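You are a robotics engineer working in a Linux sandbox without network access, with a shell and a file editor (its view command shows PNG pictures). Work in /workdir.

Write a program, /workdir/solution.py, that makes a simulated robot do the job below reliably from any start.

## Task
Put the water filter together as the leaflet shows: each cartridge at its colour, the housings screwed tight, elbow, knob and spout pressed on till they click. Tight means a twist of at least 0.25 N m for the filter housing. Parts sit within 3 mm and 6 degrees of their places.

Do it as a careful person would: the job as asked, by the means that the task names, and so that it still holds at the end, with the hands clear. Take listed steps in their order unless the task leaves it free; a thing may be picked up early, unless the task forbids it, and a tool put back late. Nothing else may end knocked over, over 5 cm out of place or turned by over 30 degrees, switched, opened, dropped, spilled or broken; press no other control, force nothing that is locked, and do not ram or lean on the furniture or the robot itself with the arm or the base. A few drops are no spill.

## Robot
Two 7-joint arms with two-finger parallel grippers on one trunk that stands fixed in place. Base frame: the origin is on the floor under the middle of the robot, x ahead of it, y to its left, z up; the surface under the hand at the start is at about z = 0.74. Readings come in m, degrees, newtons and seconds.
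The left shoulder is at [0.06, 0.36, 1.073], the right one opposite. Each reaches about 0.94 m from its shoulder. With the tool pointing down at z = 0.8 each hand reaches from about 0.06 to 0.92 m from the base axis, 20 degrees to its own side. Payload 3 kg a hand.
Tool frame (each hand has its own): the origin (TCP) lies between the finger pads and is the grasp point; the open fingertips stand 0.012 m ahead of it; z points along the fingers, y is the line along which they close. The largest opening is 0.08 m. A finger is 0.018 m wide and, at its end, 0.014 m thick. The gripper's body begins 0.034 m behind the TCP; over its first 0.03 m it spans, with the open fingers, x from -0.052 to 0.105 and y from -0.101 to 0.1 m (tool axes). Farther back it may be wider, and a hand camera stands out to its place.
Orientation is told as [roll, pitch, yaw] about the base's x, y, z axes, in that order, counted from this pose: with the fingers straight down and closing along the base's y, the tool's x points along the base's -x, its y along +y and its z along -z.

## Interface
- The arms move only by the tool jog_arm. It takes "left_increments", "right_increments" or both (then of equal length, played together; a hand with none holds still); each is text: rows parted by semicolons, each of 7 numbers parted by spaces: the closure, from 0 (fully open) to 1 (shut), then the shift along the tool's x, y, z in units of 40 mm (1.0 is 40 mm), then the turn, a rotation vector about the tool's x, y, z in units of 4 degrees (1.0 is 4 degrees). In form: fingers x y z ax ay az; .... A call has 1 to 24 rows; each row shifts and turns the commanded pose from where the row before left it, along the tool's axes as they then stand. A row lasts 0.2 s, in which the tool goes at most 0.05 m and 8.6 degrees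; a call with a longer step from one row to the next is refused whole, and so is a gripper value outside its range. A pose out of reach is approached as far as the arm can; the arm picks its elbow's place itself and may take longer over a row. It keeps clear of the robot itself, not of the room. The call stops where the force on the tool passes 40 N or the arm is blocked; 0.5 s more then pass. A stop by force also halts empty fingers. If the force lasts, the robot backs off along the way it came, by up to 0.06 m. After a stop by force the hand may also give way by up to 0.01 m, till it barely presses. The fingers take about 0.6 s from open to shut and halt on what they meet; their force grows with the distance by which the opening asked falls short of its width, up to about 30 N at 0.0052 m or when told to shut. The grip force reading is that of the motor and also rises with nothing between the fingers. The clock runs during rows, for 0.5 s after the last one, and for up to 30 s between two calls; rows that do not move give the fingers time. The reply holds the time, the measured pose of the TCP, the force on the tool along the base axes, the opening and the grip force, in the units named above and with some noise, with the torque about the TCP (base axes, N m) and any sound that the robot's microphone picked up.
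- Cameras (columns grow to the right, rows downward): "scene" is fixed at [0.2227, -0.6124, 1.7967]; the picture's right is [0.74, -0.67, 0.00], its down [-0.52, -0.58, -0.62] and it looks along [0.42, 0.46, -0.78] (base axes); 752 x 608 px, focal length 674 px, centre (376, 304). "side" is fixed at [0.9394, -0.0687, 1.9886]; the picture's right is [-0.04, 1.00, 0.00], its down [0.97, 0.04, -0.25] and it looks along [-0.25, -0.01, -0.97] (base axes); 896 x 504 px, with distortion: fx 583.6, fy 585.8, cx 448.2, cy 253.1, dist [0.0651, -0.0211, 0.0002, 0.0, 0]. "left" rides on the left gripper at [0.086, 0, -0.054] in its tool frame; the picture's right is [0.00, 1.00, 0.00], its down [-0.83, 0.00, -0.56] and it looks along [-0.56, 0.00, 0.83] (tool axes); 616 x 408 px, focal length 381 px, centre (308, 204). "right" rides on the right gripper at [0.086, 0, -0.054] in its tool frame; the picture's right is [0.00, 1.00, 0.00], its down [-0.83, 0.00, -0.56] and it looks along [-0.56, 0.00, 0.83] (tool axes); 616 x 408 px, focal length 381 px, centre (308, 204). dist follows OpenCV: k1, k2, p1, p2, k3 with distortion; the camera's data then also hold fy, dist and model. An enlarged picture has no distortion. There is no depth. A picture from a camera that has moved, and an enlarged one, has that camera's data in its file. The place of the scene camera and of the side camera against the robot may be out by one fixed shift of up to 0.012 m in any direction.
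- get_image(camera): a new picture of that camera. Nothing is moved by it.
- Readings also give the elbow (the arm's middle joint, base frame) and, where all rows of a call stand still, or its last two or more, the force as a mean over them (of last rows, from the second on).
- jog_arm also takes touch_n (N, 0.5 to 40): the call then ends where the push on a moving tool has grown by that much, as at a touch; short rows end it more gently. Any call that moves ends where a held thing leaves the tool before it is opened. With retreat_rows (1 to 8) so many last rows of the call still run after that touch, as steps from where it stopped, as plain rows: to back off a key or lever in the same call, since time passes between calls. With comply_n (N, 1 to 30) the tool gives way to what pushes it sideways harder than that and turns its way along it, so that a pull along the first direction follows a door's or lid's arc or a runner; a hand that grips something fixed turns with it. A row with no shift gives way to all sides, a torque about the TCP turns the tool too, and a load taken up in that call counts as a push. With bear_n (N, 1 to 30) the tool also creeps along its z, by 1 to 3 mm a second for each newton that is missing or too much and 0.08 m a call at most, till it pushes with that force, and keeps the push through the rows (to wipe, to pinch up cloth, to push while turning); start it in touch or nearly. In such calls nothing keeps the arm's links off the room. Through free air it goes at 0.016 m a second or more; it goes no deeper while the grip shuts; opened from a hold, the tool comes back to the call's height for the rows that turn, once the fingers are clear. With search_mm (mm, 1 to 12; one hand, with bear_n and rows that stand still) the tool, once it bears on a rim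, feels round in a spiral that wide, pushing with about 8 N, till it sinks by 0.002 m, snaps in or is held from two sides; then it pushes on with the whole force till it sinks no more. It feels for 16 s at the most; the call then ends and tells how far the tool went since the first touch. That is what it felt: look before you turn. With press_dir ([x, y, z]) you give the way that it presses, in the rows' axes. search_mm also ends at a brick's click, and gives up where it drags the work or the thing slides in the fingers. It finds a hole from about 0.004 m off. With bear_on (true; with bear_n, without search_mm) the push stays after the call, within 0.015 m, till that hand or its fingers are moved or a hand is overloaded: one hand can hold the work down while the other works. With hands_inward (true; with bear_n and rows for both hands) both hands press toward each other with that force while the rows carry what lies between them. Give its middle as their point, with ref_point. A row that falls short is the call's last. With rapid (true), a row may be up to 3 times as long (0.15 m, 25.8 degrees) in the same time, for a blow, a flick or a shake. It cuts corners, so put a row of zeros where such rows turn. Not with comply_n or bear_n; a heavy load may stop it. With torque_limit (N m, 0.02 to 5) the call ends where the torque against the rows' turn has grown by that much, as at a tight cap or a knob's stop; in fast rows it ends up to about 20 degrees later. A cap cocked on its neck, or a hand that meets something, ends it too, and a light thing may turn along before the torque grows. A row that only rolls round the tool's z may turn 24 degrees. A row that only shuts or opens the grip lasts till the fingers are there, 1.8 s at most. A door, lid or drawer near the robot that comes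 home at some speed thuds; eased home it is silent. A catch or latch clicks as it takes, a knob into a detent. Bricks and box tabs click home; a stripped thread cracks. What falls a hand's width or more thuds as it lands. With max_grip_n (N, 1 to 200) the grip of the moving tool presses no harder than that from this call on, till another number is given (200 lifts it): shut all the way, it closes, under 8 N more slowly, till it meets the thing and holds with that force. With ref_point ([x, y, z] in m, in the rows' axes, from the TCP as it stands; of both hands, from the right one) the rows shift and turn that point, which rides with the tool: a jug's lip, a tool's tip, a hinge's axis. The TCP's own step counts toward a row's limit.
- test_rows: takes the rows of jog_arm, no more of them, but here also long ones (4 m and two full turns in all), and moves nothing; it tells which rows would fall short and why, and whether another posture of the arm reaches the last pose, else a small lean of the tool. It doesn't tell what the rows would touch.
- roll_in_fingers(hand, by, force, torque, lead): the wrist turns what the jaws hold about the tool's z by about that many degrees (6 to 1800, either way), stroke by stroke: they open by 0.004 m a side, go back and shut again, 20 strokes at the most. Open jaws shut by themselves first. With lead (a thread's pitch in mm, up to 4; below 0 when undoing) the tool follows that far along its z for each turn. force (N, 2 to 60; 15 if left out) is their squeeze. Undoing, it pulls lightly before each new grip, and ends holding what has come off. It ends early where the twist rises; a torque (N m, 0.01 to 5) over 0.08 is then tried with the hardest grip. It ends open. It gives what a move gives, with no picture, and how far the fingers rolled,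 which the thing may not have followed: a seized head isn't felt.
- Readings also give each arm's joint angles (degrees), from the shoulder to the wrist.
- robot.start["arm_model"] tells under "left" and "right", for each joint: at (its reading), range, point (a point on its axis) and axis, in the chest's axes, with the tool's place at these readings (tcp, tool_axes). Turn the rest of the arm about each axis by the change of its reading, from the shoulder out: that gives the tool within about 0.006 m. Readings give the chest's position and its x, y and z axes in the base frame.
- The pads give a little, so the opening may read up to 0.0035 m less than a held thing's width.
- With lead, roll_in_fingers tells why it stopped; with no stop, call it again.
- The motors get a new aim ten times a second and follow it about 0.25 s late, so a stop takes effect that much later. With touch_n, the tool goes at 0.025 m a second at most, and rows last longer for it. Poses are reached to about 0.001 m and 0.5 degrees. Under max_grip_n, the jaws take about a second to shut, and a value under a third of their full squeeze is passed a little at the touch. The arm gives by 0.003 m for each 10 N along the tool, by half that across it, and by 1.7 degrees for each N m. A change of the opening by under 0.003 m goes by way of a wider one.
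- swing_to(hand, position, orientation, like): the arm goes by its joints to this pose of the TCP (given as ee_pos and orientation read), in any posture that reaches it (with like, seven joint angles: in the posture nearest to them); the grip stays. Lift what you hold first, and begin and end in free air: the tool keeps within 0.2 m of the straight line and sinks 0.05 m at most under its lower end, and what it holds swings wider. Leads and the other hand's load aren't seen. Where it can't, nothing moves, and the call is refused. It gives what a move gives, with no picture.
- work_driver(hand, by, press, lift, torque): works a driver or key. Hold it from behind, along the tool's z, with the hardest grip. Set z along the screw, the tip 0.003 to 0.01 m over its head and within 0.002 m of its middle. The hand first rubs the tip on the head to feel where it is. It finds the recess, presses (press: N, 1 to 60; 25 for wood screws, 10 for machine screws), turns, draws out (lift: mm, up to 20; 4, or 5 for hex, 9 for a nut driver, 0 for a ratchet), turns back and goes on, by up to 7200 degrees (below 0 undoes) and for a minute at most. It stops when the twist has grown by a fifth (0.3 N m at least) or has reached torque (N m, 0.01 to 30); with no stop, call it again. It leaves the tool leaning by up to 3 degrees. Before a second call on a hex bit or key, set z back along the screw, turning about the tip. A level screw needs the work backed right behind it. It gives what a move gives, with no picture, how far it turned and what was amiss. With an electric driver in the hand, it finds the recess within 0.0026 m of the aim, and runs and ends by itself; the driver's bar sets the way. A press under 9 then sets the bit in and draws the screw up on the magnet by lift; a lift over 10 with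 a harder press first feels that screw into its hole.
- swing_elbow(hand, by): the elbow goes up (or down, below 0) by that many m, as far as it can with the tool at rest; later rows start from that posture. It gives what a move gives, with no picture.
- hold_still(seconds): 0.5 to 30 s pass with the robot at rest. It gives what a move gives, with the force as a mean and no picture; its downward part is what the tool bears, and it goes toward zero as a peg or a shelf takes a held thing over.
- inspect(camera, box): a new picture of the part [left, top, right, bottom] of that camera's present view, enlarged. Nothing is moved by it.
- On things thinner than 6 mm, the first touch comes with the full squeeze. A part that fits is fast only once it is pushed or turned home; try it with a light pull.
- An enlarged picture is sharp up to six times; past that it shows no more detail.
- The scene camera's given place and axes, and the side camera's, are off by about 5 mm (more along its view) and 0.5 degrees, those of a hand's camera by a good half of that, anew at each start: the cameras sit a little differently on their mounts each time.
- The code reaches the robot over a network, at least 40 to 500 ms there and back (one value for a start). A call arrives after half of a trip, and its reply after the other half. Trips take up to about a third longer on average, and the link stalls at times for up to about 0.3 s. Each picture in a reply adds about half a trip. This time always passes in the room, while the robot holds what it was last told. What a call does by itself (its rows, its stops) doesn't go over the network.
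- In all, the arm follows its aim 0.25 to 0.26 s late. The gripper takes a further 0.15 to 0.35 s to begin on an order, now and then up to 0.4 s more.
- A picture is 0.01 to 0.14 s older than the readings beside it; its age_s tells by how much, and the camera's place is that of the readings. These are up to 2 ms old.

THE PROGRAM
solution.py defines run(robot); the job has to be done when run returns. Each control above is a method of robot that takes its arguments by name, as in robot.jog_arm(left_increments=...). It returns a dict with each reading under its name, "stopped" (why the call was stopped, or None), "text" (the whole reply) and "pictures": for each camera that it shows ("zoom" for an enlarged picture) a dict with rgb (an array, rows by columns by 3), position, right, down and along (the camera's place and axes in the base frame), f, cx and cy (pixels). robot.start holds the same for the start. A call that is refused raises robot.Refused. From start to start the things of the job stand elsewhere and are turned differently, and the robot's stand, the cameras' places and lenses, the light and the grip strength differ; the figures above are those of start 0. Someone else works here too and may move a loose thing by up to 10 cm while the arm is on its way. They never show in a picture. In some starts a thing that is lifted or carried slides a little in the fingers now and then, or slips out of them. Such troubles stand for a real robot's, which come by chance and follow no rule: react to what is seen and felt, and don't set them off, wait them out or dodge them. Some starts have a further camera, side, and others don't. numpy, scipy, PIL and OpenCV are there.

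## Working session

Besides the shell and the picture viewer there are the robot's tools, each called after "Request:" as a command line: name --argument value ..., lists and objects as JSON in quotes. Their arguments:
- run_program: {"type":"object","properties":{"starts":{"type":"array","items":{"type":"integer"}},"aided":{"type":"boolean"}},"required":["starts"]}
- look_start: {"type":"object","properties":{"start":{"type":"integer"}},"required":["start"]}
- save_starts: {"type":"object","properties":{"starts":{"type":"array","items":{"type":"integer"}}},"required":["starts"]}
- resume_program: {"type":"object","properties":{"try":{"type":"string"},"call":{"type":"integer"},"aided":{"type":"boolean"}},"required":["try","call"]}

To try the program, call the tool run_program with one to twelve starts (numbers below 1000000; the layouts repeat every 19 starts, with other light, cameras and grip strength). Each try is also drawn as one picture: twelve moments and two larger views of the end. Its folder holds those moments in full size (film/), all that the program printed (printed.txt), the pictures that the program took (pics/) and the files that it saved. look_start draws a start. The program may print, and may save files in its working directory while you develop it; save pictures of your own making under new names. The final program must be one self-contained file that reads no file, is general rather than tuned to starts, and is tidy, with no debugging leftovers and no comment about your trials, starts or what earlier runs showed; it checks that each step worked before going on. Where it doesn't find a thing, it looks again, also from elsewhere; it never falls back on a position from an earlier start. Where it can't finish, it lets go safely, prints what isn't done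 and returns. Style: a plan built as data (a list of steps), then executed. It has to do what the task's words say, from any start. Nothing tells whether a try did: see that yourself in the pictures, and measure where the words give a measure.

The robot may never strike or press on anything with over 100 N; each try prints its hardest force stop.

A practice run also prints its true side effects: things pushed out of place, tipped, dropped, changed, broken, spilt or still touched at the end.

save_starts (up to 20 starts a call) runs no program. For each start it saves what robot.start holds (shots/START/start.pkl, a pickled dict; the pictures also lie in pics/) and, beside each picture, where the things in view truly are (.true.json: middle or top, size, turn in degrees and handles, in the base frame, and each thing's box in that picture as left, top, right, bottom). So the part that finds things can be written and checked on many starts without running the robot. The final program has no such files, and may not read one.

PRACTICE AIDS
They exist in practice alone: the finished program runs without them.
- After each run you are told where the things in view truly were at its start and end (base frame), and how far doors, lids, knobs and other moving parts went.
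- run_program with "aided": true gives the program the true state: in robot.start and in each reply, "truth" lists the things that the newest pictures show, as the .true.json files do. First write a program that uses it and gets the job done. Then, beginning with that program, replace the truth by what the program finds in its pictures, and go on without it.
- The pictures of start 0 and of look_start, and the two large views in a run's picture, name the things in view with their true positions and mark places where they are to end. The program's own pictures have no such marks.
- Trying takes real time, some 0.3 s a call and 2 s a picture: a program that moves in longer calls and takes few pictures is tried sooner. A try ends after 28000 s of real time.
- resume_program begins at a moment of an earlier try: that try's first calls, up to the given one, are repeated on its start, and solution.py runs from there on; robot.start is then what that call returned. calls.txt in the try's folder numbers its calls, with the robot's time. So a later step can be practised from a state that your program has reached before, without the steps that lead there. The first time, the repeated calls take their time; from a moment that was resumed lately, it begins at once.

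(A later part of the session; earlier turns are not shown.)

```bash
cd /workdir; cat src/00* src/10_geometry.py src/20_shapes.py 2>/dev/null
```

```text
"""Puts the water filter together as its leaflet shows.

Everything is found with the two hand cameras, by fitting the outlines of the parts' known shapes.
PLAN lists the leaflet's steps.  Each step is repeated until the part is seen (and, where the task
asks for it, felt) to be home: find it, choose a hand and a grasp, carry it, fit it, check it.
A part that cannot go home in one move is first stood upright on a free spot.

Poses are 4 x 4 matrices in the robot's base frame, in metres; shapes are written in millimetres.
"""
from dataclasses import dataclass
from functools import cache, cached_property

import cv2
import numpy as np
from scipy.linalg import block_diag
from scipy.spatial.transform import Rotation

MM = 1e-3
TABLE = 0.74
X, Y, Z = np.eye(3)
POINTING_DOWN = np.diag([-1.0, 1.0, -1.0, 1.0])


class Trouble(Exception):
    """A move or a check went wrong; the step may be tried again."""


# ---------------------------------------------------------------------------------------- geometry

def norm(v):
    return np.linalg.norm(v, axis=-1)


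def unit(v):
    v = np.asarray(v, float)
    return v / (norm(v)[..., None] + 1e-12)


def dot(a, b):
    return np.einsum("...i,...i->...", a, b)


def frame(position=(0, 0, 0), axes=np.eye(3)):
    position, axes = np.asarray(position, float), np.asarray(axes, float)
    pose = np.zeros(np.broadcast_shapes(position.shape[:-1], axes.shape[:-2]) + (4, 4))
    pose[..., :3, :3], pose[..., :3, 3], pose[..., 3, 3] = axes, position, 1
    return pose


def spin(vector):
    """The turn by a rotation vector in radians."""
    vector = np.asarray(vector, float)
    axes = Rotation.from_rotvec(vector.reshape(-1, 3)).as_matrix()
    return frame(axes=axes.reshape(vector.shape + (3,)))


def turn(axis, degrees):
    return spin(np.radians(np.asarray(degrees, float))[..., None] * axis)


def turn_vector(pose):
    axes = pose[..., :3, :3]
    return Rotation.from_matrix(axes.reshape(-1, 3, 3)).as_rotvec().reshape(axes.shape[:-1])


def inverse(pose):
    axes = np.swapaxes(pose[..., :3, :3], -1, -2)
    return frame(-(axes @ pose[..., :3, 3:])[..., 0], axes)


def origin(pose):
    return pose[..., :3, 3]


def rotated(pose, vectors):
    return np.asarray(vectors, float) @ np.swapaxes(pose[..., :3, :3], -1, -2)


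def placed(pose, points):
    points = np.asarray(points, float)
    return rotated(pose, points) + (origin(pose)[..., None, :] if points.ndim > 1 else origin(pose))


def moved(pose, by):
    return frame(by) @ pose


def about(point, rotation):
    return frame(point) @ rotation @ frame(-np.asarray(point))


def blend(a, b, share):
    share = np.asarray(share, float)[..., None]
    axes = (spin(share * turn_vector(b @ inverse(a))) @ a)[..., :3, :3]
    return frame(origin(a) + share * (origin(b) - origin(a)), axes)


def apart(a, b):
    """How far two poses differ, in metres and in degrees."""
    return norm(origin(a) - origin(b)), np.degrees(norm(turn_vector(a @ inverse(b))))


def angle(a, b):
    return np.degrees(np.arccos(np.clip(dot(unit(a), unit(b)), -1, 1)))


def wrapped(degrees):
    return (degrees + 180) % 360 - 180


def heading(pose):
    return np.degrees(np.arctan2(pose[..., 1, 0] - pose[..., 0, 1], pose[..., 0, 0] + pose[..., 1, 1]))


def tilt(pose):
    return angle(pose[..., :3, 2], Z)


def grid(*ranges):
    return np.stack(np.meshgrid(*ranges, indexing="ij"), -1).reshape(-1, len(ranges))


class Solids:
    """Rods (end, end, radius, bore) and boxes (pose, half sizes)."""

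    def __init__(self, rods=(), boxes=()):
        self.rods, self.boxes = list(rods), list(boxes)

    def __add__(self, other):
        return Solids(self.rods + other.rods, self.boxes + other.boxes)

    def at(self, pose):
        return Solids([(placed(pose, a), placed(pose, b), *radii) for a, b, *radii in self.rods],
                      [(pose @ box, half) for box, half in self.boxes])

    def distance(self, points, horizon=0.1):
        """Signed distance from each point to the nearest solid, up to the horizon."""
        flat = np.ascontiguousarray(points.reshape(-1, 3).T, np.float32)
        nearest = np.full(flat.shape[1], horizon, np.float32)
        if not flat.size:
            return nearest.reshape(points.shape[:-1])
        low, high = flat.min(1) - horizon, flat.max(1) + horizon
        for a, b, radius, bore in self.rods:
            if (np.minimum(a, b) - radius > high).any() or (np.maximum(a, b) + radius < low).any():
                continue
            offset = flat - np.float32((a + b) / 2)[:, None]
            along = np.float32(unit(b - a)) @ offset
            side = np.sqrt(np.maximum(np.einsum("ij,ij->j", offset, offset) - along ** 2, 0)) - np.float32(radius)
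            if bore:
                side = np.maximum(side, np.float32(bore - radius) - side)
            end = np.abs(along) - np.float32(norm(b - a) / 2)
            outside = np.sqrt(np.maximum(side, 0) ** 2 + np.maximum(end, 0) ** 2)
            np.minimum(nearest, outside + np.minimum(np.maximum(side, end), 0), out=nearest)
        for box, half in self.boxes:
            span = np.abs(box[:3, :3]) @ half
            if (origin(box) - span > high).any() or (origin(box) + span < low).any():
                continue
            over = np.abs(np.float32(box[:3, :3].T) @ (flat - np.float32(origin(box))[:, None]))
            over -= np.float32(half)[:, None]
            inside = np.minimum(over.max(0), 0)
            np.maximum(over, 0, out=over)
            np.minimum(nearest, np.sqrt(np.einsum("ij,ij->j", over, over)) + inside, out=nearest)
        return nearest.reshape(points.shape[:-1])

    @cached_property
    def bounds(self):
        """A ball around each rod: centres and radii."""
        ends = np.array([rod[:2] for rod in self.rods]).reshape(-1, 2, 3)
        return ends.mean(1), np.hypot(norm(ends[:, 1] - ends[:, 0]) / 2, [rod[2] for rod in self.rods])

    def hide(self, points, eye, grow=-0.4 * MM):
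        """Which of the points lie behind a solid, seen from the eye."""
        rays, hidden = eye - points, np.zeros(len(points), bool)
        centres, radii = self.bounds
        sights = unit(rays)
        offsets = eye - centres
        misses = dot(offsets, offsets) - (np.maximum(sights @ offsets.T, 0) ** 2).max(0, initial=0)
        for index in np.flatnonzero(misses < radii ** 2):
            a, b, radius, bore = self.rods[index]
            axis, offset = unit(b - a), points - a
            height, rise = offset @ axis, rays @ axis + 1e-12
            across = dot(rays, rays) - rise ** 2 + 1e-12
            mixed = dot(offset, rays) - height * rise
            root = mixed ** 2 - across * (dot(offset, offset) - height ** 2)
            width, hollow = (np.sqrt(np.maximum(root + across * r ** 2, 0)) for r in (radius + grow, bore and bore - grow))
            ends = (-grow - height) / rise, (norm(b - a) + grow - height) / rise
            for near, far in (-width, -hollow), (hollow, width):
                enter = np.maximum((near - mixed) / across, np.minimum(*ends))
                leave = np.minimum((far - mixed) / across, np.maximum(*ends))
                hidden |= np.maximum(enter, 0) < np.minimum(leave, 1)
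        for box, half in self.boxes:
            offset, step = (points - origin(box)) @ box[:3, :3], rays @ box[:3, :3] + 1e-12
            faces = (-half - grow - offset) / step, (half + grow - offset) / step
            enter, leave = np.minimum(*faces).max(-1), np.maximum(*faces).min(-1)
            hidden |= np.maximum(enter, 0) < np.minimum(leave, 1)
        return hidden


def block(xs, ys, zs, pose=np.eye(4)):
    """A box between the given bounds in millimetres."""
    bounds = np.array([xs, ys, zs], float) * MM
    return pose @ frame(bounds.mean(1)), np.abs(bounds[:, 1] - bounds[:, 0]) / 2


def rod(a, b, radius, bore=0):
    """A rod from its measures in millimetres."""
    return np.array(a) * MM, np.array(b) * MM, radius * MM, bore * MM


# ------------------------------------------------------------------------------------------ shapes

LEANS = np.array([-90, -75, -60, -45, -30, -20, -10, 0, 10, 20, 30, 45, 60, 75, 90])
AZIMUTHS = np.arange(0, 360, 10)


@dataclass(frozen=True)
class Pinch:
    """Where the pads meet a part (mm): height on its axis, width, how near the fingertips, how far aside."""
    height: float
    width: float
    depth: float
    cost: float = 0
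    aside: float = 0
    azimuths: tuple = tuple(AZIMUTHS)

    def grasps(self):
        """The tool's poses in the part's frame, for every lean and azimuth."""
        leaning = frame([0, self.aside * MM, self.height * MM]) @ turn(Y, -LEANS) @ POINTING_DOWN
        return turn(Z, AZIMUTHS) @ (leaning @ frame([0, 0, -self.depth * MM]))[:, None]


class Shape:
    """A rigid thing: its sampled edges, coloured spots and solids, how it may rest and be pinched.

    Twins are turns that leave it looking nearly the same.
    """

    def __init__(self, name, spacing=3.5):
        self.name, self.spacing = name, spacing
        self.edges = np.zeros((0, 7))
        self.spots, self.colours = np.zeros((0, 3)), []
        self.solids, self.opaque = Solids(), Solids()
        self.rests = []
        self.twins = [np.eye(4)]
        self.pinches = []

    def add_edges(self, points, tangents, radius=0):
        rows = np.column_stack([points * MM, unit(tangents + 0 * points), np.full(len(points), radius * MM)])
        self.edges = np.vstack([self.edges, rows])

    def line(self, a, b, radius=0, density=1):
        a, b = np.array([a, b], float)
        count = max(round(density * norm(b - a) / self.spacing), 2)
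        self.add_edges(a + (b - a) * (np.arange(count)[:, None] + 0.5) / count, b - a, radius)

    def polygon(self, *corners):
        for a, b in zip(corners, corners[1:] + corners[:1]):
            self.line(a, b)

    def circle(self, centre, radius, axis=Z):
        count = int(np.clip(2 * np.pi * radius / self.spacing, 12, 36))
        spokes = rotated(turn(axis, np.arange(count) * 360 / count), Y)
        self.add_edges(centre + radius * spokes, np.cross(axis, spokes))

    def tube(self, a, b, radius, bore=0, clear=False):
        for side in radius, -radius:
            self.line(a, b, side, density=0.4 if clear else 1)
        for solids in [self.solids] + [self.opaque] * (not clear):
            solids.rods.append(rod(a, b, radius, bore))

    def drum(self, bottom, top, radius, bore=0, at=(0, 0)):
        self.tube((*at, bottom), (*at, top), radius, bore)
        for height in bottom, top:
            for edge in filter(None, (radius, bore)):
                self.circle((*at, height), edge)

    def paint(self, colour, *points):
        self.spots = np.vstack([self.spots, np.array(points) * MM])
        self.colours += [colour] * len(points)

    def may_rest(self, headings=(0,), lean=0, roll=0, floor=4):
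        attitude = turn(Y, lean) @ turn(Z, roll)
        lowest = min([min(a[2], b[2]) - r * norm(unit(b - a)[:2]) for a, b, r, _ in self.solids.at(attitude).rods
                      if not self.solids.boxes], default=0)
        middle = rotated(attitude, self.middle)
        attitude = moved(attitude, [-middle[0], -middle[1], TABLE + floor * MM - lowest])
        self.rests.append(turn(Z, headings) @ attitude)

    @cached_property
    def middle(self):
        return (self.edges[:, :3].min(0) + self.edges[:, :3].max(0)) / 2

    @cached_property
    def skin(self):
        """A cloud of points on the surface."""
        points = np.vstack([self.outline(np.eye(4), 10 * side)[0] for side in (X, Y)])
        return np.pad(points[np.unique(np.round(points / 0.007), axis=0, return_index=True)[1]], [(0, 0), (0, 1)])

    @property
    def upside_down(self):
        return about(self.middle, turn(X, 180))

    def outline(self, pose, eye):
        """Points and tangents of the edges and silhouettes, as seen from the eye."""
        points, tangents = placed(pose, self.edges[:, :3]), rotated(pose, self.edges[:, 3:6])
        radii = self.edges[:, 6:]
        sight = eye - points
        sight -= tangents * dot(sight, tangents)[:, None]
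        sine = np.minimum(np.abs(radii) / (norm(sight)[:, None] + 1e-9), 1)
        sight = unit(sight)
        points = points + radii * np.sqrt(1 - sine ** 2) * np.cross(tangents, sight) + np.abs(radii) * sine * sight
        return points, tangents


def all_round(step):
    return np.arange(0, 360, step)


BOARD, PEDESTAL, DECK = 8, 18, 34
NECKS = {"white": (28, 85), "black": (28, 0), "blue": (28, -85)}
PORT, STEM, POST = (-40, 100), (-40, 0), (-40, -100)


def base_shape():
    shape = Shape("base")
    shape.solids.boxes.append(block((-67.5, 67.5), (-135, 135), (0, DECK)))
    for colour, (x, y) in NECKS.items():
        shape.polygon((-15.5, y - 15, DECK), (-4.5, y - 15, DECK), (-4.5, y + 15, DECK), (-15.5, y + 15, DECK))
        shape.paint(colour, (-10, y - 8, DECK), (-10, y + 8, DECK))
        shape.tube((x, y, DECK), (x, y, 53), 22.75, 19.15)
        shape.tube((x, y, DECK), (x, y, 52), 4.5)
        for height, radius in (53, 22.45), (53, 19.15), (52, 4.5):
            shape.circle((x, y, height), radius)
    shape.drum(DECK, 49, 11, 7.4, PORT)
    shape.drum(DECK, 37.5, 9, at=STEM)
    for place, bottom, top, radius in (STEM, 37.5, 54, 4), (POST, DECK, 56, 6):
        shape.tube((*place, bottom), (*place, top), radius)
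        shape.circle((*place, top - 0.5), radius - 0.5)
    shape.may_rest(np.arange(-30, 31, 3), floor=0)
    return shape


def board_shape(*fixtures):
    shape = Shape("board", spacing=12)
    shape.solids = Solids([rod((x, y, BOARD), (x, y, top), radius) for x, y, top, radius in fixtures],
                          [block((-150, 150), (-122.5, 122.5), (0, BOARD))])
    shape.polygon(*[(150 * x, 122.5 * y, BOARD) for x, y in ((-1, -1), (1, -1), (1, 1), (-1, 1))])
    shape.paint("wood", *grid([-135, 0, 135], [-110, 0, 110], [BOARD]))
    shape.may_rest(np.arange(-30, 31, 2), floor=0)
    return shape


def leaflet_shape():
    """The leaflet on its stand, from the middle of its lower edge; the wall is right behind it."""
    shape = Shape("leaflet", spacing=12)
    shape.solids.boxes += [block((0, 300), (-211, 211), (-5, 0), turn(Y, -60.3)),
                           block((150, 190), (-211, 211), (0, 262))]
    shape.solids.rods.append(rod((3, -208, 4), (3, 208, 4), 8))
    shape.polygon((0, -210, 3), (148, -210, 262), (148, 210, 262), (0, 210, 3))
    shape.paint("white", *grid([12], [-195, 0, 195], [24]))
    return shape


def ring_shape():
    shape = Shape("ring")
    shape.drum(0, 4.7, 28, 23.4)
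    for start, radius, height in (0, 24.4, 1), (15, 27, 3.7), (30, 27, 1), (45, 24.4, 3.7):
        shape.paint("red", *rotated(turn(Z, start + all_round(60)), [radius, 0, height]))
    for floor in 4, PEDESTAL, DECK:
        shape.may_rest(floor=floor)
    shape.pinches = [Pinch(2.4, 56, 7), Pinch(2.4, 56, 10.7, cost=0.8)]
    return shape


def cartridge_shape(colour):
    shape = Shape(f"{colour} cartridge")
    shape.drum(0, 7, 17.8)
    shape.tube((0, 0, 7), (0, 0, 88), 17.15)
    shape.drum(88, 95, 17.8)
    shape.circle((0, 0, 0), 6.3)
    shape.circle((0, 0, 95), 6.3)
    shape.paint(colour, *grid([-8, 8], [-8, 8], [9, 47, 86]))
    shape.may_rest()
    shape.may_rest(np.arange(0, 180, 9), lean=90)
    shape.may_rest(all_round(12), lean=60)
    shape.pinches = [Pinch(77, 34.5, 2), Pinch(55, 34.5, 3, cost=0.5)]
    return shape


def housing_shape():
    shape = Shape("housing")
    shape.drum(0, 16, 28, 23)
    shape.tube((0, 0, 16), (0, 0, 88), 27.3, 23, clear=True)
    shape.drum(88, 107.5, 27.7)
    shape.paint("white", *grid([-14, 14], [-14, 14], [98]), (0, 0, 104), *rotated(turn(Z, all_round(90)), [25, 0, 8]))
    shape.may_rest()
    shape.may_rest(all_round(9), lean=90, floor=2)
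    shape.twins.append(shape.upside_down)
    shape.pinches = [Pinch(98, 55.4, 2), Pinch(72, 54.6, 3, cost=0.5)]
    return shape


def strainer_shape():
    shape = Shape("strainer", spacing=2.5)
    shape.drum(0, 28, 6.5)
    shape.paint("brass", (0, 0, 6), (0, 0, 13), (0, 0, 20), (0, 0, 26))
    shape.may_rest()
    shape.may_rest(np.arange(0, 180, 20), lean=90)
    shape.pinches = [Pinch(23, 13, 7), Pinch(21, 13, 11, cost=0.8)]
    return shape


def elbow_shape():
    shape = Shape("elbow", spacing=3)
    shape.drum(0, 40.5, 15)
    for solids in shape.solids, shape.opaque:
        solids.rods.append(rod((0, 0, 40.5), (0, 0, 43), 12.5))
    shape.tube((14, 0, 35.5), (27, 0, 35.5), 7)
    shape.tube((27, 0, 35.5), (31, 0, 35.5), 7.5)
    shape.circle((27, 0, 35.5), 7.5, X)
    shape.circle((31, 0, 35.5), 7.5, X)
    shape.paint("white", (0, 0, 12), (0, 0, 25), (0, 0, 38), (18, 0, 35.5))
    shape.paint("blue", (29.5, -3, 35.5), (29.5, 3, 35.5))
    shape.may_rest(all_round(15))
    for roll in -70, 70, 180:
        shape.may_rest(all_round(15), lean=90, roll=roll, floor=0)
    shape.twins = list(turn(Z, all_round(30)))
    shape.pinches = [Pinch(28, 30, 3), Pinch(14, 30, 5, cost=0.4),
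                     Pinch(35.5, 46, 4, cost=0.6, aside=8, azimuths=(270,)),
                     Pinch(35.5, 46, 4, cost=0.6, aside=-8, azimuths=(90,))]
    return shape


def knob_shape():
    shape = Shape("knob", spacing=3)
    shape.drum(0, 23.5, 14.8)
    shape.paint("black", *grid([-7, 7], [-7, 7], [7, 18]))
    shape.may_rest()
    shape.may_rest(all_round(45), lean=30, floor=0)
    shape.may_rest(np.arange(0, 180, 30), lean=90)
    shape.pinches = [Pinch(15, 30, 4)]
    return shape


def spout_shape():
    shape = Shape("spout", spacing=4)
    shape.drum(0, 30, 13)
    bend = [(23 - 23 * np.cos(a), 0, 118 + 23 * np.sin(a)) for a in np.radians([0, 30, 60, 90])]
    path = [(0, 0, 34), *bend, *[(57 - x, 0, z) for x, _, z in bend[::-1]], (57, 0, 107)]
    for a, b in zip(path, path[1:]):
        shape.tube(a, b, 4.85)
    shape.circle(path[-1], 4.85)
    shape.paint("shiny", (0, 0, 8), (0, 0, 22), (0, 0, 55), (0, 0, 85), *path[1::2])
    shape.may_rest(all_round(12), floor=8)
    for roll in -90, 90:
        shape.may_rest(all_round(6), lean=92, roll=roll)
    shape.pinches = [Pinch(18, 26, 4, cost=0.3), Pinch(55, 9.7, 8), Pinch(85, 9.7, 8, cost=0.3),
                     Pinch(119, 9.7, 6, cost=0.8, azimuths=(0, 180))]
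    return shape
```

```bash
cd /workdir; cat src/30_arm.py src/40_vision.py
```

```text
# -------------------------------------------------------------------------------------------- arms

FULL_OPENING = 0.08
FINGERTIP = 0.012
CAMERA_MOUNT = frame([0.086, 0, -0.054], np.array([[0, 1, 0], [-0.8272, 0, -0.5619], [-0.5619, 0, 0.8272]]).T)


def balls(radius, xs, ys, zs):
    centres = grid(xs, ys, zs)
    return np.column_stack([centres, np.full(len(centres), radius)]) * MM


FINGER = np.vstack([balls(3, [-6, 0, 6], [3, 11], [9]), balls(5, [-4.5, 4.5], [5, 9.5], [2.5, -5]),
                    balls(8, [-3, 3], [14], [-14]), balls(8, [-3, 3], [18], [-24])])
PALM = np.vstack([balls(17, [-3, 3], np.linspace(-85, 85, 13), [-51]),
                  balls(30, [0], np.linspace(-78, 78, 7), [-82]),
                  balls(32, [0], [-80, -45, 45, 75], [-118]),
                  balls(8, [-46, -34], [-10, 0, 10], [-46]), balls(9, [-45], [-9, 9], [-58, -70, -80]),
                  balls(20, [93], [0], [-64]), balls(11, [72], [0], [-76]), balls(11, [55], [0], [-86]),
                  balls(12, [40], [0], [-94]), balls(52, [0], [0], [-140, -175]), balls(62, [0], [0], [-225])])


def finger_balls(opening):
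    one = FINGER + [0, opening / 2, 0, 0]
    return np.vstack([one, one * [1, -1, 1, 1]])


def pad_points(opening):
    return balls(0, np.linspace(-8, 8, 5), [opening / 2 / MM], np.linspace(-8, 10, 5))


def gaps(solids, poses, cloud):
    """The least gap between the solids and a cloud of balls, for each of the cloud's poses."""
    return (solids.distance(placed(poses, cloud[:, :3])) - cloud[:, 3]).min(-1)


def lean_and_roll(tool):
    """Splits the tool's attitude into a roll about the vertical (degrees) and a lean after it."""
    attitude = tool @ POINTING_DOWN
    roll = heading(attitude)
    return turn_vector(attitude @ turn(Z, -roll)), roll


class Linkage:
    """Forward and inverse kinematics of one arm."""

    def __init__(self, model, chest):
        self.known = np.radians(model["at"])
        self.limits = np.radians(model["range"])
        self.points, self.axes = np.array(model["point"]) + chest, unit(model["axis"])
        self.tool = frame(np.array(model["tcp"]) + chest, unit(model["tool_axes"]).T)
        self.shoulder = self.points[0]
        self.cross = np.array([np.cross(np.eye(3), axis) for axis in self.axes])
        self.limits += np.radians([[8, -8], [5, -5], [8, -8], [38, -8], [8, -8], [8, -8], [10, -10]])

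    def forward(self, joints):
        """The tool's pose and the joints' points and axes."""
        change = (joints - self.known)[..., None, None]
        turns = np.eye(3) + np.sin(change) * self.cross + (1 - np.cos(change)) * (self.cross @ self.cross)
        links = frame(self.points - (turns @ self.points[..., None])[..., 0], turns)
        pose, points, axes = frame(np.zeros(joints.shape[:-1] + (3,))), [], []
        for i in range(7):
            pose = pose @ links[..., i, :, :]
            points.append(placed(pose, self.points[i]))
            axes.append(rotated(pose, self.axes[i]))
        return pose @ self.tool, np.stack(points, -2), np.stack(axes, -2)

    def natural(self, tools):
        """A plain, elbow-up posture near each pose."""
        wrist = placed(tools, [0, 0, -0.2]) - self.shoulder
        bearing = np.degrees(np.arctan2(wrist[:, 1], wrist[:, 0]))
        joints = np.tile([0.0, 15, 0, 110, 0, 55, 0], (len(tools), 1))
        joints[:, 0] = bearing * self.axes[0, 2]
        last = (lean_and_roll(tools)[1] - bearing) * np.sign(self.axes[6] @ self.tool[:3, 2] * -1)
        middle = np.degrees(self.limits[6].mean())
        joints[:, 6] = middle + wrapped(last - middle)
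        return np.radians(joints)

    def solve(self, tools, joints=None, rounds=30):
        """Joint angles for each pose, and which poses they reach."""
        joints = self.natural(tools) if joints is None else joints.copy()
        for i in range(rounds + 1):
            pose, points, axes = self.forward(joints)
            error = np.hstack([origin(tools) - origin(pose), 0.3 * turn_vector(tools @ inverse(pose))])
            if i == rounds:
                return joints, norm(error) < 0.7 * MM
            jacobian = np.concatenate([np.cross(axes, origin(pose)[:, None] - points), 0.3 * axes], -1)
            jacobian *= np.where((joints <= self.limits[:, 0]) | (joints >= self.limits[:, 1]), 0.3, 1)[..., None]
            relax = -joints * [0, 0, 0.2, 0, 0, 0, 0] * (i < rounds - 12)
            error -= (relax[:, None] @ jacobian)[:, 0]
            normal = np.swapaxes(jacobian, 1, 2) @ jacobian + 3e-4 * np.eye(6)
            step = (jacobian @ np.linalg.solve(normal, error[..., None]))[..., 0] + relax
            step /= np.maximum(np.abs(step).max(1, keepdims=True) / 0.35, 1)
            joints = np.clip(joints + step, *self.limits.T)

    def forearm_gap(self, joints, solids):
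        points = self.forward(joints)[1]
        shares = np.array([0, 0.2, 0.4, 0.7])[:, None]
        centres = points[:, None, 5] * (1 - shares) + points[:, None, 3] * shares
        return (solids.distance(centres, 0.2) - [0.085, 0.09, 0.08, 0.07]).min(1)

    def strain(self, joints):
        """Grows for postures near a limit, a stretched elbow or a straight wrist."""
        degrees = np.degrees(joints)
        room = np.degrees(np.minimum(joints - self.limits[:, 0], self.limits[:, 1] - joints))
        return ((np.clip(1 - room / 18, 0, 1) ** 2).sum(1) + np.clip(1 - degrees[:, 5] / 25, 0, 1.5)
                + (degrees[:, 4] / 70) ** 2 + (degrees[:, 2] / 60) ** 2)


class Arm:
    """One arm: its readings, what it holds, and the calls that move it."""

    def __init__(self, robot, name, readings):
        self.robot, self.name, self.readings = robot, name, readings
        self.linkage = Linkage(robot.start["arm_model"][name], np.array(robot.start["chest position"]))
        self.side = np.sign(self.linkage.shoulder[1])
        self.home = frame(self.linkage.shoulder + [0.29, 0.04 * self.side, 0.05]) @ POINTING_DOWN
        self.closure = 0.0
        self.mount, self.lens = CAMERA_MOUNT, np.eye(4)
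        self.load, self.hold, self.heard = None, np.eye(4), ""

    def read(self, what):
        return np.array(self.readings[f"{self.name}_{what}"], float)

    @property
    def tool(self):
        axes = Rotation.from_euler("xyz", self.read("orientation"), degrees=True).as_matrix()
        return frame(self.read("ee_pos"), axes) @ POINTING_DOWN

    @property
    def opening(self):
        return float(self.read("grip_width"))

    @property
    def joints(self):
        return np.radians(self.read("joint angles"))

    def cloud(self):
        """Balls that fill the hand and its load, in the tool's frame."""
        hand = np.vstack([PALM, finger_balls(max(self.opening, (1 - self.closure) * FULL_OPENING))])
        if not self.load:
            return hand
        return np.vstack([hand, np.pad(placed(self.hold, self.load.shape.skin[:, :3]), [(0, 0), (0, 1)])])

    def rows(self, poses):
        """The jog rows, as text, that lead from where the tool is through the poses."""
        steps = inverse(np.array([self.tool, *poses[:-1]])) @ np.array(poses)
        numbers = np.column_stack([np.full(len(steps), self.closure),
                                   origin(steps) / 0.04, np.degrees(turn_vector(steps)) / 4])
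        return {f"{self.name}_increments": "; ".join(" ".join(f"{v:.5f}" for v in row) for row in numbers)}

    def play(self, poses, rest=0, **options):
        """Goes through the poses, one a row, and rests for some rows.  Returns why it stopped short, if it did."""
        poses = list(poses) + [poses[-1]] * rest
        for first in range(0, len(poses), 24):
            batch = poses[first:first + 24]
            reply = self.robot.jog_arm(**self.rows(batch), **options)
            self.readings.update(reply)
            self.heard += reply.get("heard") or ""
            shift, swivel = apart(self.tool, batch[-1])
            if reply["stopped"] or shift > 0.012 or swivel > 6:
                return reply["stopped"] or "fell short"
        return None

    def line(self, poses, stride=0.047, twist=8.2):
        """The way from where the tool is through the poses, cut into rows."""
        way = [self.tool]
        for pose in np.reshape(poses, (-1, 4, 4)):
            shift, swivel = apart(way[-1], pose)
            count = int(np.ceil(max(shift / stride, swivel / twist, 1)))
            way += list(blend(way[-1], pose, np.arange(1, count + 1) / count))
        return way[1:]

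    def go(self, poses, stride=0.047, rest=0, **options):
        return self.play(self.line(poses, stride), rest, **options)

    def shift(self, by, stride=0.012, rest=0, **options):
        return self.go(moved(self.tool, by), stride, rest, **options)

    def steer(self, goal, way, point=np.zeros(3), **options):
        """Goes along the way to the goal in short steps, each of which mends part of a riding point's offset."""
        count = int(np.ceil(max(abs(dot(placed(goal, point) - placed(self.tool, point), way)) / 0.0056, 1)))
        for left in range(count, 0, -1):
            now = placed(self.tool, point)
            error = placed(goal, point) - now
            ahead = dot(error, way) * way
            gain = np.interp(norm(error - ahead), [0.5 * MM, 2 * MM], [0.5, 0.85])
            level = about(now, spin(gain * turn_vector(goal @ inverse(self.tool)))) @ self.tool
            stopped = self.go(moved(level, ahead / left + gain * (error - ahead)), **options)
            if stopped:
                return stopped
        return None

    def grip(self, opening, **options):
        self.closure = float(np.clip(1 - opening / FULL_OPENING, 0, 1))
        return self.play([self.tool], **options)

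    def wait(self, seconds=0.5):
        self.readings.update(self.robot.hold_still(seconds=seconds))

    def swing(self, goal, joints):
        orientation = Rotation.from_matrix((goal @ POINTING_DOWN)[:3, :3]).as_euler("xyz", degrees=True)
        self.readings.update(self.robot.swing_to(hand=self.name, position=origin(goal).tolist(),
                                                 orientation=orientation.tolist(), like=np.degrees(joints).tolist()))

    def course(self, goal, joints, height):
        """Poses that rise to the height and cross to over the goal, rolling as the wrist allows."""
        start = self.tool
        swept = lean_and_roll(self.linkage.forward(np.linspace(self.joints, joints, 24))[0])[1]
        (lean, roll), (goal_lean, goal_roll) = lean_and_roll(start), lean_and_roll(goal)
        rolled = wrapped(np.diff(swept)).sum()
        rolled += wrapped(goal_roll - roll - rolled)
        a, b = origin(start).copy(), origin(goal).copy()
        a[2], b[2] = max(a[2], height), max(b[2], height)
        count = int(np.ceil(max(norm(b - a) / 0.045, np.hypot(rolled, np.degrees(norm(goal_lean - lean))) / 8, 1)))
        share = np.arange(count + 1)[:, None] / count
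        return (frame(a + share * (b - a)) @ spin(lean + share * (goal_lean - lean))
                @ turn(Z, roll + share[:, 0] * rolled) @ POINTING_DOWN)


# ------------------------------------------------------------------------------------------ vision

def ramp(value, low, high):
    return np.clip((value - low) / (high - low), 0, 1)


def likeness(colour, tone):
    """How well tones (log colour over the table's grey) match a colour, from 0 to 1."""
    red, green, blue = np.moveaxis(tone, -1, 0)
    neutral = ramp(np.abs(red - blue), 0.45, 0.2)
    return {"red": lambda: ramp(red - green, 0.45, 0.75),
            "blue": lambda: ramp(blue - red, 0.25, 0.6),
            "wood": lambda: ramp(red - blue, 0.3, 0.55),
            "brass": lambda: ramp(green - blue, 0.65, 1.0),
            "black": lambda: neutral * ramp(green, -0.3, -0.65),
            "white": lambda: neutral * ramp(green, -0.25, 0.15),
            "shiny": lambda: ramp(green, -0.8, -0.4) * (0.5 + 0.5 * neutral)}[colour]()


def camera_pose(picture):
    axes = Rotation.from_matrix(np.array([picture[key] for key in ("right", "down", "along")]).T)
    return frame(picture["position"], axes.as_matrix())


class View:
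    """One picture from a hand's camera, with the fingers that stand in it."""

    def __init__(self, picture, arm):
        self.arm, self.mount = arm, camera_pose(picture)
        self.tool = self.mount @ inverse(arm.mount)
        self.focus, self.centre = picture["f"], np.array([picture["cx"], picture["cy"]]) - 0.5
        self.rgb = cv2.GaussianBlur(np.asarray(picture["rgb"], np.float32), (0, 0), 0.7)
        self.size = np.array(self.rgb.shape[1::-1])
        pixels = self.rgb[::6, ::6].reshape(-1, 3) + 10
        self.grey = np.median(pixels[np.argsort(np.ptp(pixels, axis=1) / pixels.sum(1))[:len(pixels) // 2]], 0)
        self.free = np.ones(self.rgb.shape[:2], np.uint8)
        cloud = finger_balls(arm.opening)
        cloud = np.vstack([cloud, cloud[cloud[:, 2] < -0.02] + [0, 0, -0.01, 0.003]])
        centres, local = self.project(placed(self.tool, cloud[:, :3]))
        for centre, radius in zip(centres, (cloud[:, 3] + 1.5 * MM) * self.focus * norm(local) / local[:, 2] ** 2):
            cv2.circle(self.free, tuple(np.int32(centre).tolist()), int(radius), 0, -1)

    @property
    def camera(self):
        return self.mount @ self.arm.lens

    def project(self, points):
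        local = placed(inverse(self.camera), points)
        return local[..., :2] / np.maximum(local[..., 2:], 0.01) * self.focus + self.centre, local

    def shows(self, points, *screens):
        pixels, local = self.project(points)
        shown = (local[:, 2] > 0.03) & (pixels > 4).all(1) & (pixels < self.size - 5).all(1)
        shown[shown] = self.free[tuple(np.int32(pixels[shown]).T[::-1])] > 0
        for solids in screens:
            if shown.any():
                shown[shown] = ~solids.hide(points[shown], origin(self.camera))
        return shown

    def sample(self, pixels):
        maps = np.float32(pixels).reshape(len(pixels), -1, 2)
        return cv2.remap(self.rgb, maps, None, cv2.INTER_LINEAR, borderMode=cv2.BORDER_REPLICATE).reshape(
            pixels.shape[:-1] + (3,))

    def tone(self, rgb):
        return np.log((rgb + 10) / self.grey)

    def edges_near(self, pixels, normals, reach):
        """For each pixel, the offset along its normal to the likeliest edge, and that edge's clarity."""
        stride = max(1.0, np.median(reach) / 5)
        steps = stride * np.arange(-int(2 * reach.max() / stride) - 3, int(2 * reach.max() / stride) + 4)
        sideways = normals[:, ::-1] * [1.5, -1.5] * stride
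        line = pixels[:, None] + steps[:, None] * normals[:, None]
        left, middle, right = (self.sample(line + k * sideways[:, None]) for k in (-1, 0, 1))
        profile = (left + middle + right) / 3
        slope = norm(profile[:, 2:] - profile[:, :-2])
        strength = np.maximum(slope - 0.67 * norm(left - right)[:, 1:-1], 0) / (profile[:, 1:-1].mean(-1) + 40)
        clarity = strength ** 2 / (strength ** 2 + 0.06 ** 2)
        peaks = (slope[:, 1:-1] >= slope[:, :-2]) & (slope[:, 1:-1] > slope[:, 2:])
        merit = peaks * (clarity * strength ** 0.25)[:, 1:-1] * np.exp(-0.5 * (steps[2:-2] / reach[:, None]) ** 2)
        rows, best = np.arange(len(pixels)), merit.argmax(1) + 1
        before, at, after = (slope[rows, best + k] for k in (-1, 0, 1))
        fraction = np.clip(0.5 * (before - after) / np.minimum(before - 2 * at + after, -1e-6), -1, 1)
        return steps[best + 1] + stride * fraction, clarity[rows, best] * (merit.max(1) > 0)

    def match(self, shape, pose, reach, screens):
        """Pairs the shape's visible outline with the picture's edges."""
        points, tangents = shape.outline(pose, origin(self.camera))
        shown = self.shows(points, shape.opaque.at(pose), screens)
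        if shown.sum() < 4:
            return None
        pixels, local = self.project(points[shown])
        along = (self.project(points[shown] + 1e-4 * tangents[shown])[0] - pixels) / 1e-4
        normals, grain = unit(along)[:, ::-1] * [1, -1], local[:, 2] / self.focus
        offsets, clarity = self.edges_near(pixels, normals, np.maximum(reach / grain, 0.8))
        pull = np.column_stack([normals, -dot(normals, local[:, :2]) / local[:, 2]])
        return Match(shown, points[shown], local, pull, offsets * grain, clarity, grain, norm(along) * grain)


@dataclass
class Match:
    shown: np.ndarray
    points: np.ndarray
    local: np.ndarray
    pull: np.ndarray
    offsets: np.ndarray
    clarity: np.ndarray
    grain: np.ndarray
    lengths: np.ndarray

    @property
    def agreement(self):
        return self.clarity * np.exp(-0.5 * (self.offsets / np.hypot(0.5 * MM, 0.7 * self.grain)) ** 2)


def fit(shape, pose, views, reaches, slack, screens, axes=np.eye(4), calibrate=()):
    """Moves the shape till its outline lies on the edges of the views.

    The reaches (mm) say how far edges are sought in each round.  The slack (mm, degrees; one value or
    one for each of the axes) says how far the pose may be out.  Arms in calibrate get their lens fitted too.
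    """
    stiffness = block_diag(*[axes[:3, :3] / (np.ones(3) * value) ** 2 @ axes[:3, :3].T
                             for value in (np.multiply(slack[0], MM), np.radians(slack[1]))],
                           *[np.eye(3) / (4 * MM) ** 2, np.eye(3) / np.radians(0.6) ** 2] * len(calibrate))
    start = pose
    for reach in np.array(reaches) * MM:
        pivot, rows, offsets, weights, spreads = placed(pose, shape.middle), [], [], [], []
        for view in views:
            match = view.match(shape, pose, reach, screens)
            if match:
                pull = rotated(view.camera, match.pull)
                lens = -np.hstack([match.pull, np.cross(match.local, match.pull)])
                rows.append(np.hstack([pull, np.cross(match.points - pivot, pull)]
                                      + [lens * (arm is view.arm) for arm in calibrate]))
                offsets.append(match.offsets)
                weights.append(match.clarity)
                spreads.append(np.hypot(0.35 * reach, 0.4 * match.grain))
        if not rows:
            break
        rows, offsets, weights, spreads = map(np.concatenate, (rows, offsets, weights, spreads))
        drift = np.concatenate([pivot - placed(start, shape.middle), turn_vector(pose @ inverse(start))]
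                               + [np.r_[origin(arm.lens), turn_vector(arm.lens)] for arm in calibrate])
        step = np.zeros(len(drift))
        for width in 3, 2, 1.5, 1.5:
            trust = 0.2 * weights / spreads ** 2 / (1 + ((offsets - rows @ step) / (width * spreads)) ** 2) ** 2
            step = np.linalg.solve((rows.T * trust) @ rows + stiffness, rows.T @ (trust * offsets) - stiffness @ drift)
        pose = moved(about(pivot, spin(step[3:6])) @ pose, step[:3])
        for arm, change in zip(calibrate, step[6:].reshape(-1, 6)):
            arm.lens = arm.lens @ frame(change[:3]) @ spin(change[3:])
    return pose


def support(shape, pose, views, screens, whole=True):
    """The share of the shape's outline that the views bear out; if whole, what is hidden counts against it."""
    found, sought, exposed = np.zeros((3, len(shape.edges)))
    for view in views:
        exposed += view.shows(shape.outline(pose, origin(view.camera))[0], shape.opaque.at(pose))
        match = view.match(shape, pose, 0.8 * MM, screens)
        if match:
            found[match.shown] += match.agreement
            sought[match.shown] += 1
    if not whole:
        return found.sum() / (sought.sum() + 3)
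    covered = np.minimum(sought, 2).sum() / (np.minimum(exposed, 2).sum() + 1)
    return found.sum() / (sought.sum() + 0.1 * len(shape.edges)) * min(1.2 * covered, 1)


def colouring(shape, pose, views, screens):
    """How far the shape's visible spots have their colours; each colour counts alike."""
    points, colours = placed(pose, shape.spots), np.array(shape.colours)
    shown = np.array([view.shows(points, screens) for view in views])
    tones = np.array([view.tone(view.sample(view.project(points)[0])) for view in views])
    return np.mean([likeness(colour, tones[shown & (colours == colour)]).sum()
                    / (0.5 + (shown & (colours == colour)).sum()) for colour in set(shape.colours)])


def merit(shape, pose, views, screens, whole=True):
    return support(shape, pose, views, screens, whole) * np.sqrt(colouring(shape, pose, views, screens))


def evidence(shape, pose, views, screens):
    """To choose between nearby poses: the length of outline that is borne out, less a part of what is not."""
    matches = filter(None, (view.match(shape, pose, 0.8 * MM, screens) for view in views))
    length = sum((match.agreement - 0.25) @ np.minimum(match.lengths, 1) for match in matches)
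    return max(length, 2) * (0.2 + colouring(shape, pose, views, screens)) ** 2


WIDE, NEAR, FINE = (7, 5, 3, 2, 1.5, 1, 1), (3, 2, 1.4, 1, 0.7, 0.5), (1.2, 0.8, 0.5, 0.4)


def ranked(shape, guesses, views, screens, slack=(8, 12), reaches=WIDE):
    """The guesses, fitted, as (merit, pose), the best first."""
    found = []
    for guess in guesses:
        useful = [view for view in views if view.shows(placed(guess, shape.edges[::4, :3])).any()]
        if useful:
            pose = fit(shape, guess, useful, reaches, slack, screens)
            found.append((merit(shape, pose, useful, screens), pose))
    return sorted(found, key=lambda pair: -pair[0])


def likeliest(shape, guesses, views, screens, slack):
    """The best of nearby guesses, fitted, and its merit by what can be seen of it."""
    poses = [fit(shape, guess, views, WIDE[1:] + FINE, slack, screens) for guess in guesses]
    pose = max(poses, key=lambda pose: evidence(shape, pose, views, screens))
    return merit(shape, pose, views, screens, whole=False), pose


class Chart:
    """The views laid over each other on level planes, to scan the table for a shape."""

    CELL, LAYER, MARGIN = 4 * MM, 6 * MM, 52
    CORNER, CELLS = np.array([0.28, -0.76]), np.array([184, 390])

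    def __init__(self, views):
        self.views, self.layers = views, {}

    def layer(self, level, colour=None):
        """At one height: the likeness to a colour, or else the edges as vectors of doubled angle."""
        if (level, colour) not in self.layers:
            fine = self.CORNER + (grid(*map(np.arange, 2 * self.CELLS)) - 0.5) * self.CELL / 2
            total, weights = 0, 0.15
            for view in self.views:
                plane = frame([*fine[0], TABLE + level * self.LAYER])
                local = (inverse(view.camera) @ plane)[:3, [1, 0, 3]] * [self.CELL / 2, self.CELL / 2, 1]
                warp = np.vstack([local[:2] * view.focus + view.centre[:, None] * local[2], local[2]])
                rgb, free = (cv2.warpPerspective(image, warp, tuple(2 * self.CELLS[::-1]), flags=cv2.WARP_INVERSE_MAP | 1)
                             for image in (view.rgb, view.free))
                eye = np.float32(origin(view.camera) - origin(plane))
                xs, ys = (np.arange(n, dtype=np.float32) * np.float32(self.CELL) for n in self.CELLS)
                steepness = eye[2] ** 2 / (eye[2] ** 2 + (xs[:, None] - eye[0]) ** 2 + (ys - eye[1]) ** 2)
                weight = cv2.erode(free, np.ones((5, 5)))[::2, ::2] * steepness ** 2
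                if colour:
                    value = likeness(colour, view.tone(self.halved(rgb)))[None]
                else:
                    dx, dy = (cv2.Sobel(rgb, -1, *order, scale=0.25) for order in ((0, 1), (1, 0)))
                    xx, yy, xy, light = (cv2.transform(image, np.ones((1, 3))) for image in (dx * dx, dy * dy, dx * dy, rgb))
                    scale = xx + yy + (0.1 * (light / 3 + 40)) ** 2
                    value = np.array([self.halved(cv2.GaussianBlur(part / scale, (0, 0), 0.9)) for part in (xx - yy, 2 * xy)])
                total, weights = total + weight * value, weights + weight
            self.layers[level, colour] = np.pad(np.float32(total / weights), [(0, 0)] + [(self.MARGIN,) * 2] * 2)
        return self.layers[level, colour]

    @staticmethod
    def halved(image):
        return cv2.resize(image, None, fx=0.5, fy=0.5, interpolation=cv2.INTER_AREA)

    def under(self, point, colour=None):
        i, j = np.int32(np.round(point[:2] / self.CELL)) + self.MARGIN
        return self.layer(round((point[2] - TABLE) / self.LAYER), colour)[:, i:i + self.CELLS[0], j:j + self.CELLS[1]]

    def rating(self, shape, rest):
        """For every cell, how well the shape matches when it rests there."""
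        zenith = 50 * Z
        points, tangents = shape.outline(rest, zenith)
        chosen = np.flatnonzero((np.abs(tangents[:, 2]) < 0.55) & ~shape.opaque.at(rest).hide(points, zenith))
        chosen = chosen[np.unique(np.linspace(0, len(chosen) - 1, 60).astype(int))]
        edges = np.zeros(self.CELLS, np.float32)
        for point, (x, y) in zip(points[chosen], unit(tangents[chosen, :2])):
            for part, factor in zip(self.under(point), (y * y - x * x, -2 * x * y)):
                cv2.scaleAdd(part, factor / len(chosen), edges, edges)
        colours = [self.under(point, colour)[0] for point, colour in zip(placed(rest, shape.spots), shape.colours)]
        return edges * (0.15 + np.mean(colours, 0))

    def candidates(self, shape, taken, count):
        """For each way of resting, the likeliest poses that keep out of the solids that are taken."""
        cells = np.pad(self.CORNER + grid(*map(np.arange, self.CELLS)) * self.CELL, [(0, 0), (0, 1)])
        for rests in shape.rests:
            found, marks = [], []
            vacant = taken.distance(cells + placed(rests[0], shape.middle) + 3 * MM * Z, 0.01).reshape(self.CELLS) > 0
            for rest in rests:
                rating = self.rating(shape, rest) * vacant
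                peaks = np.flatnonzero((rating == cv2.dilate(rating, np.ones((7, 7)))) & (rating > 0))
                found += [(rating.flat[k], moved(rest, cells[k])) for k in peaks[np.argsort(-rating.flat[peaks])[:count]]]
            for _, pose in sorted(found, key=lambda pair: -pair[0]):
                mark = placed(pose, shape.spots)
                if len(marks) < count and all(norm(mark - other).max() > 0.015 for other in marks) \
                        and taken.distance(mark).min() > -6 * MM:
                    marks.append(mark)
                    yield pose
```

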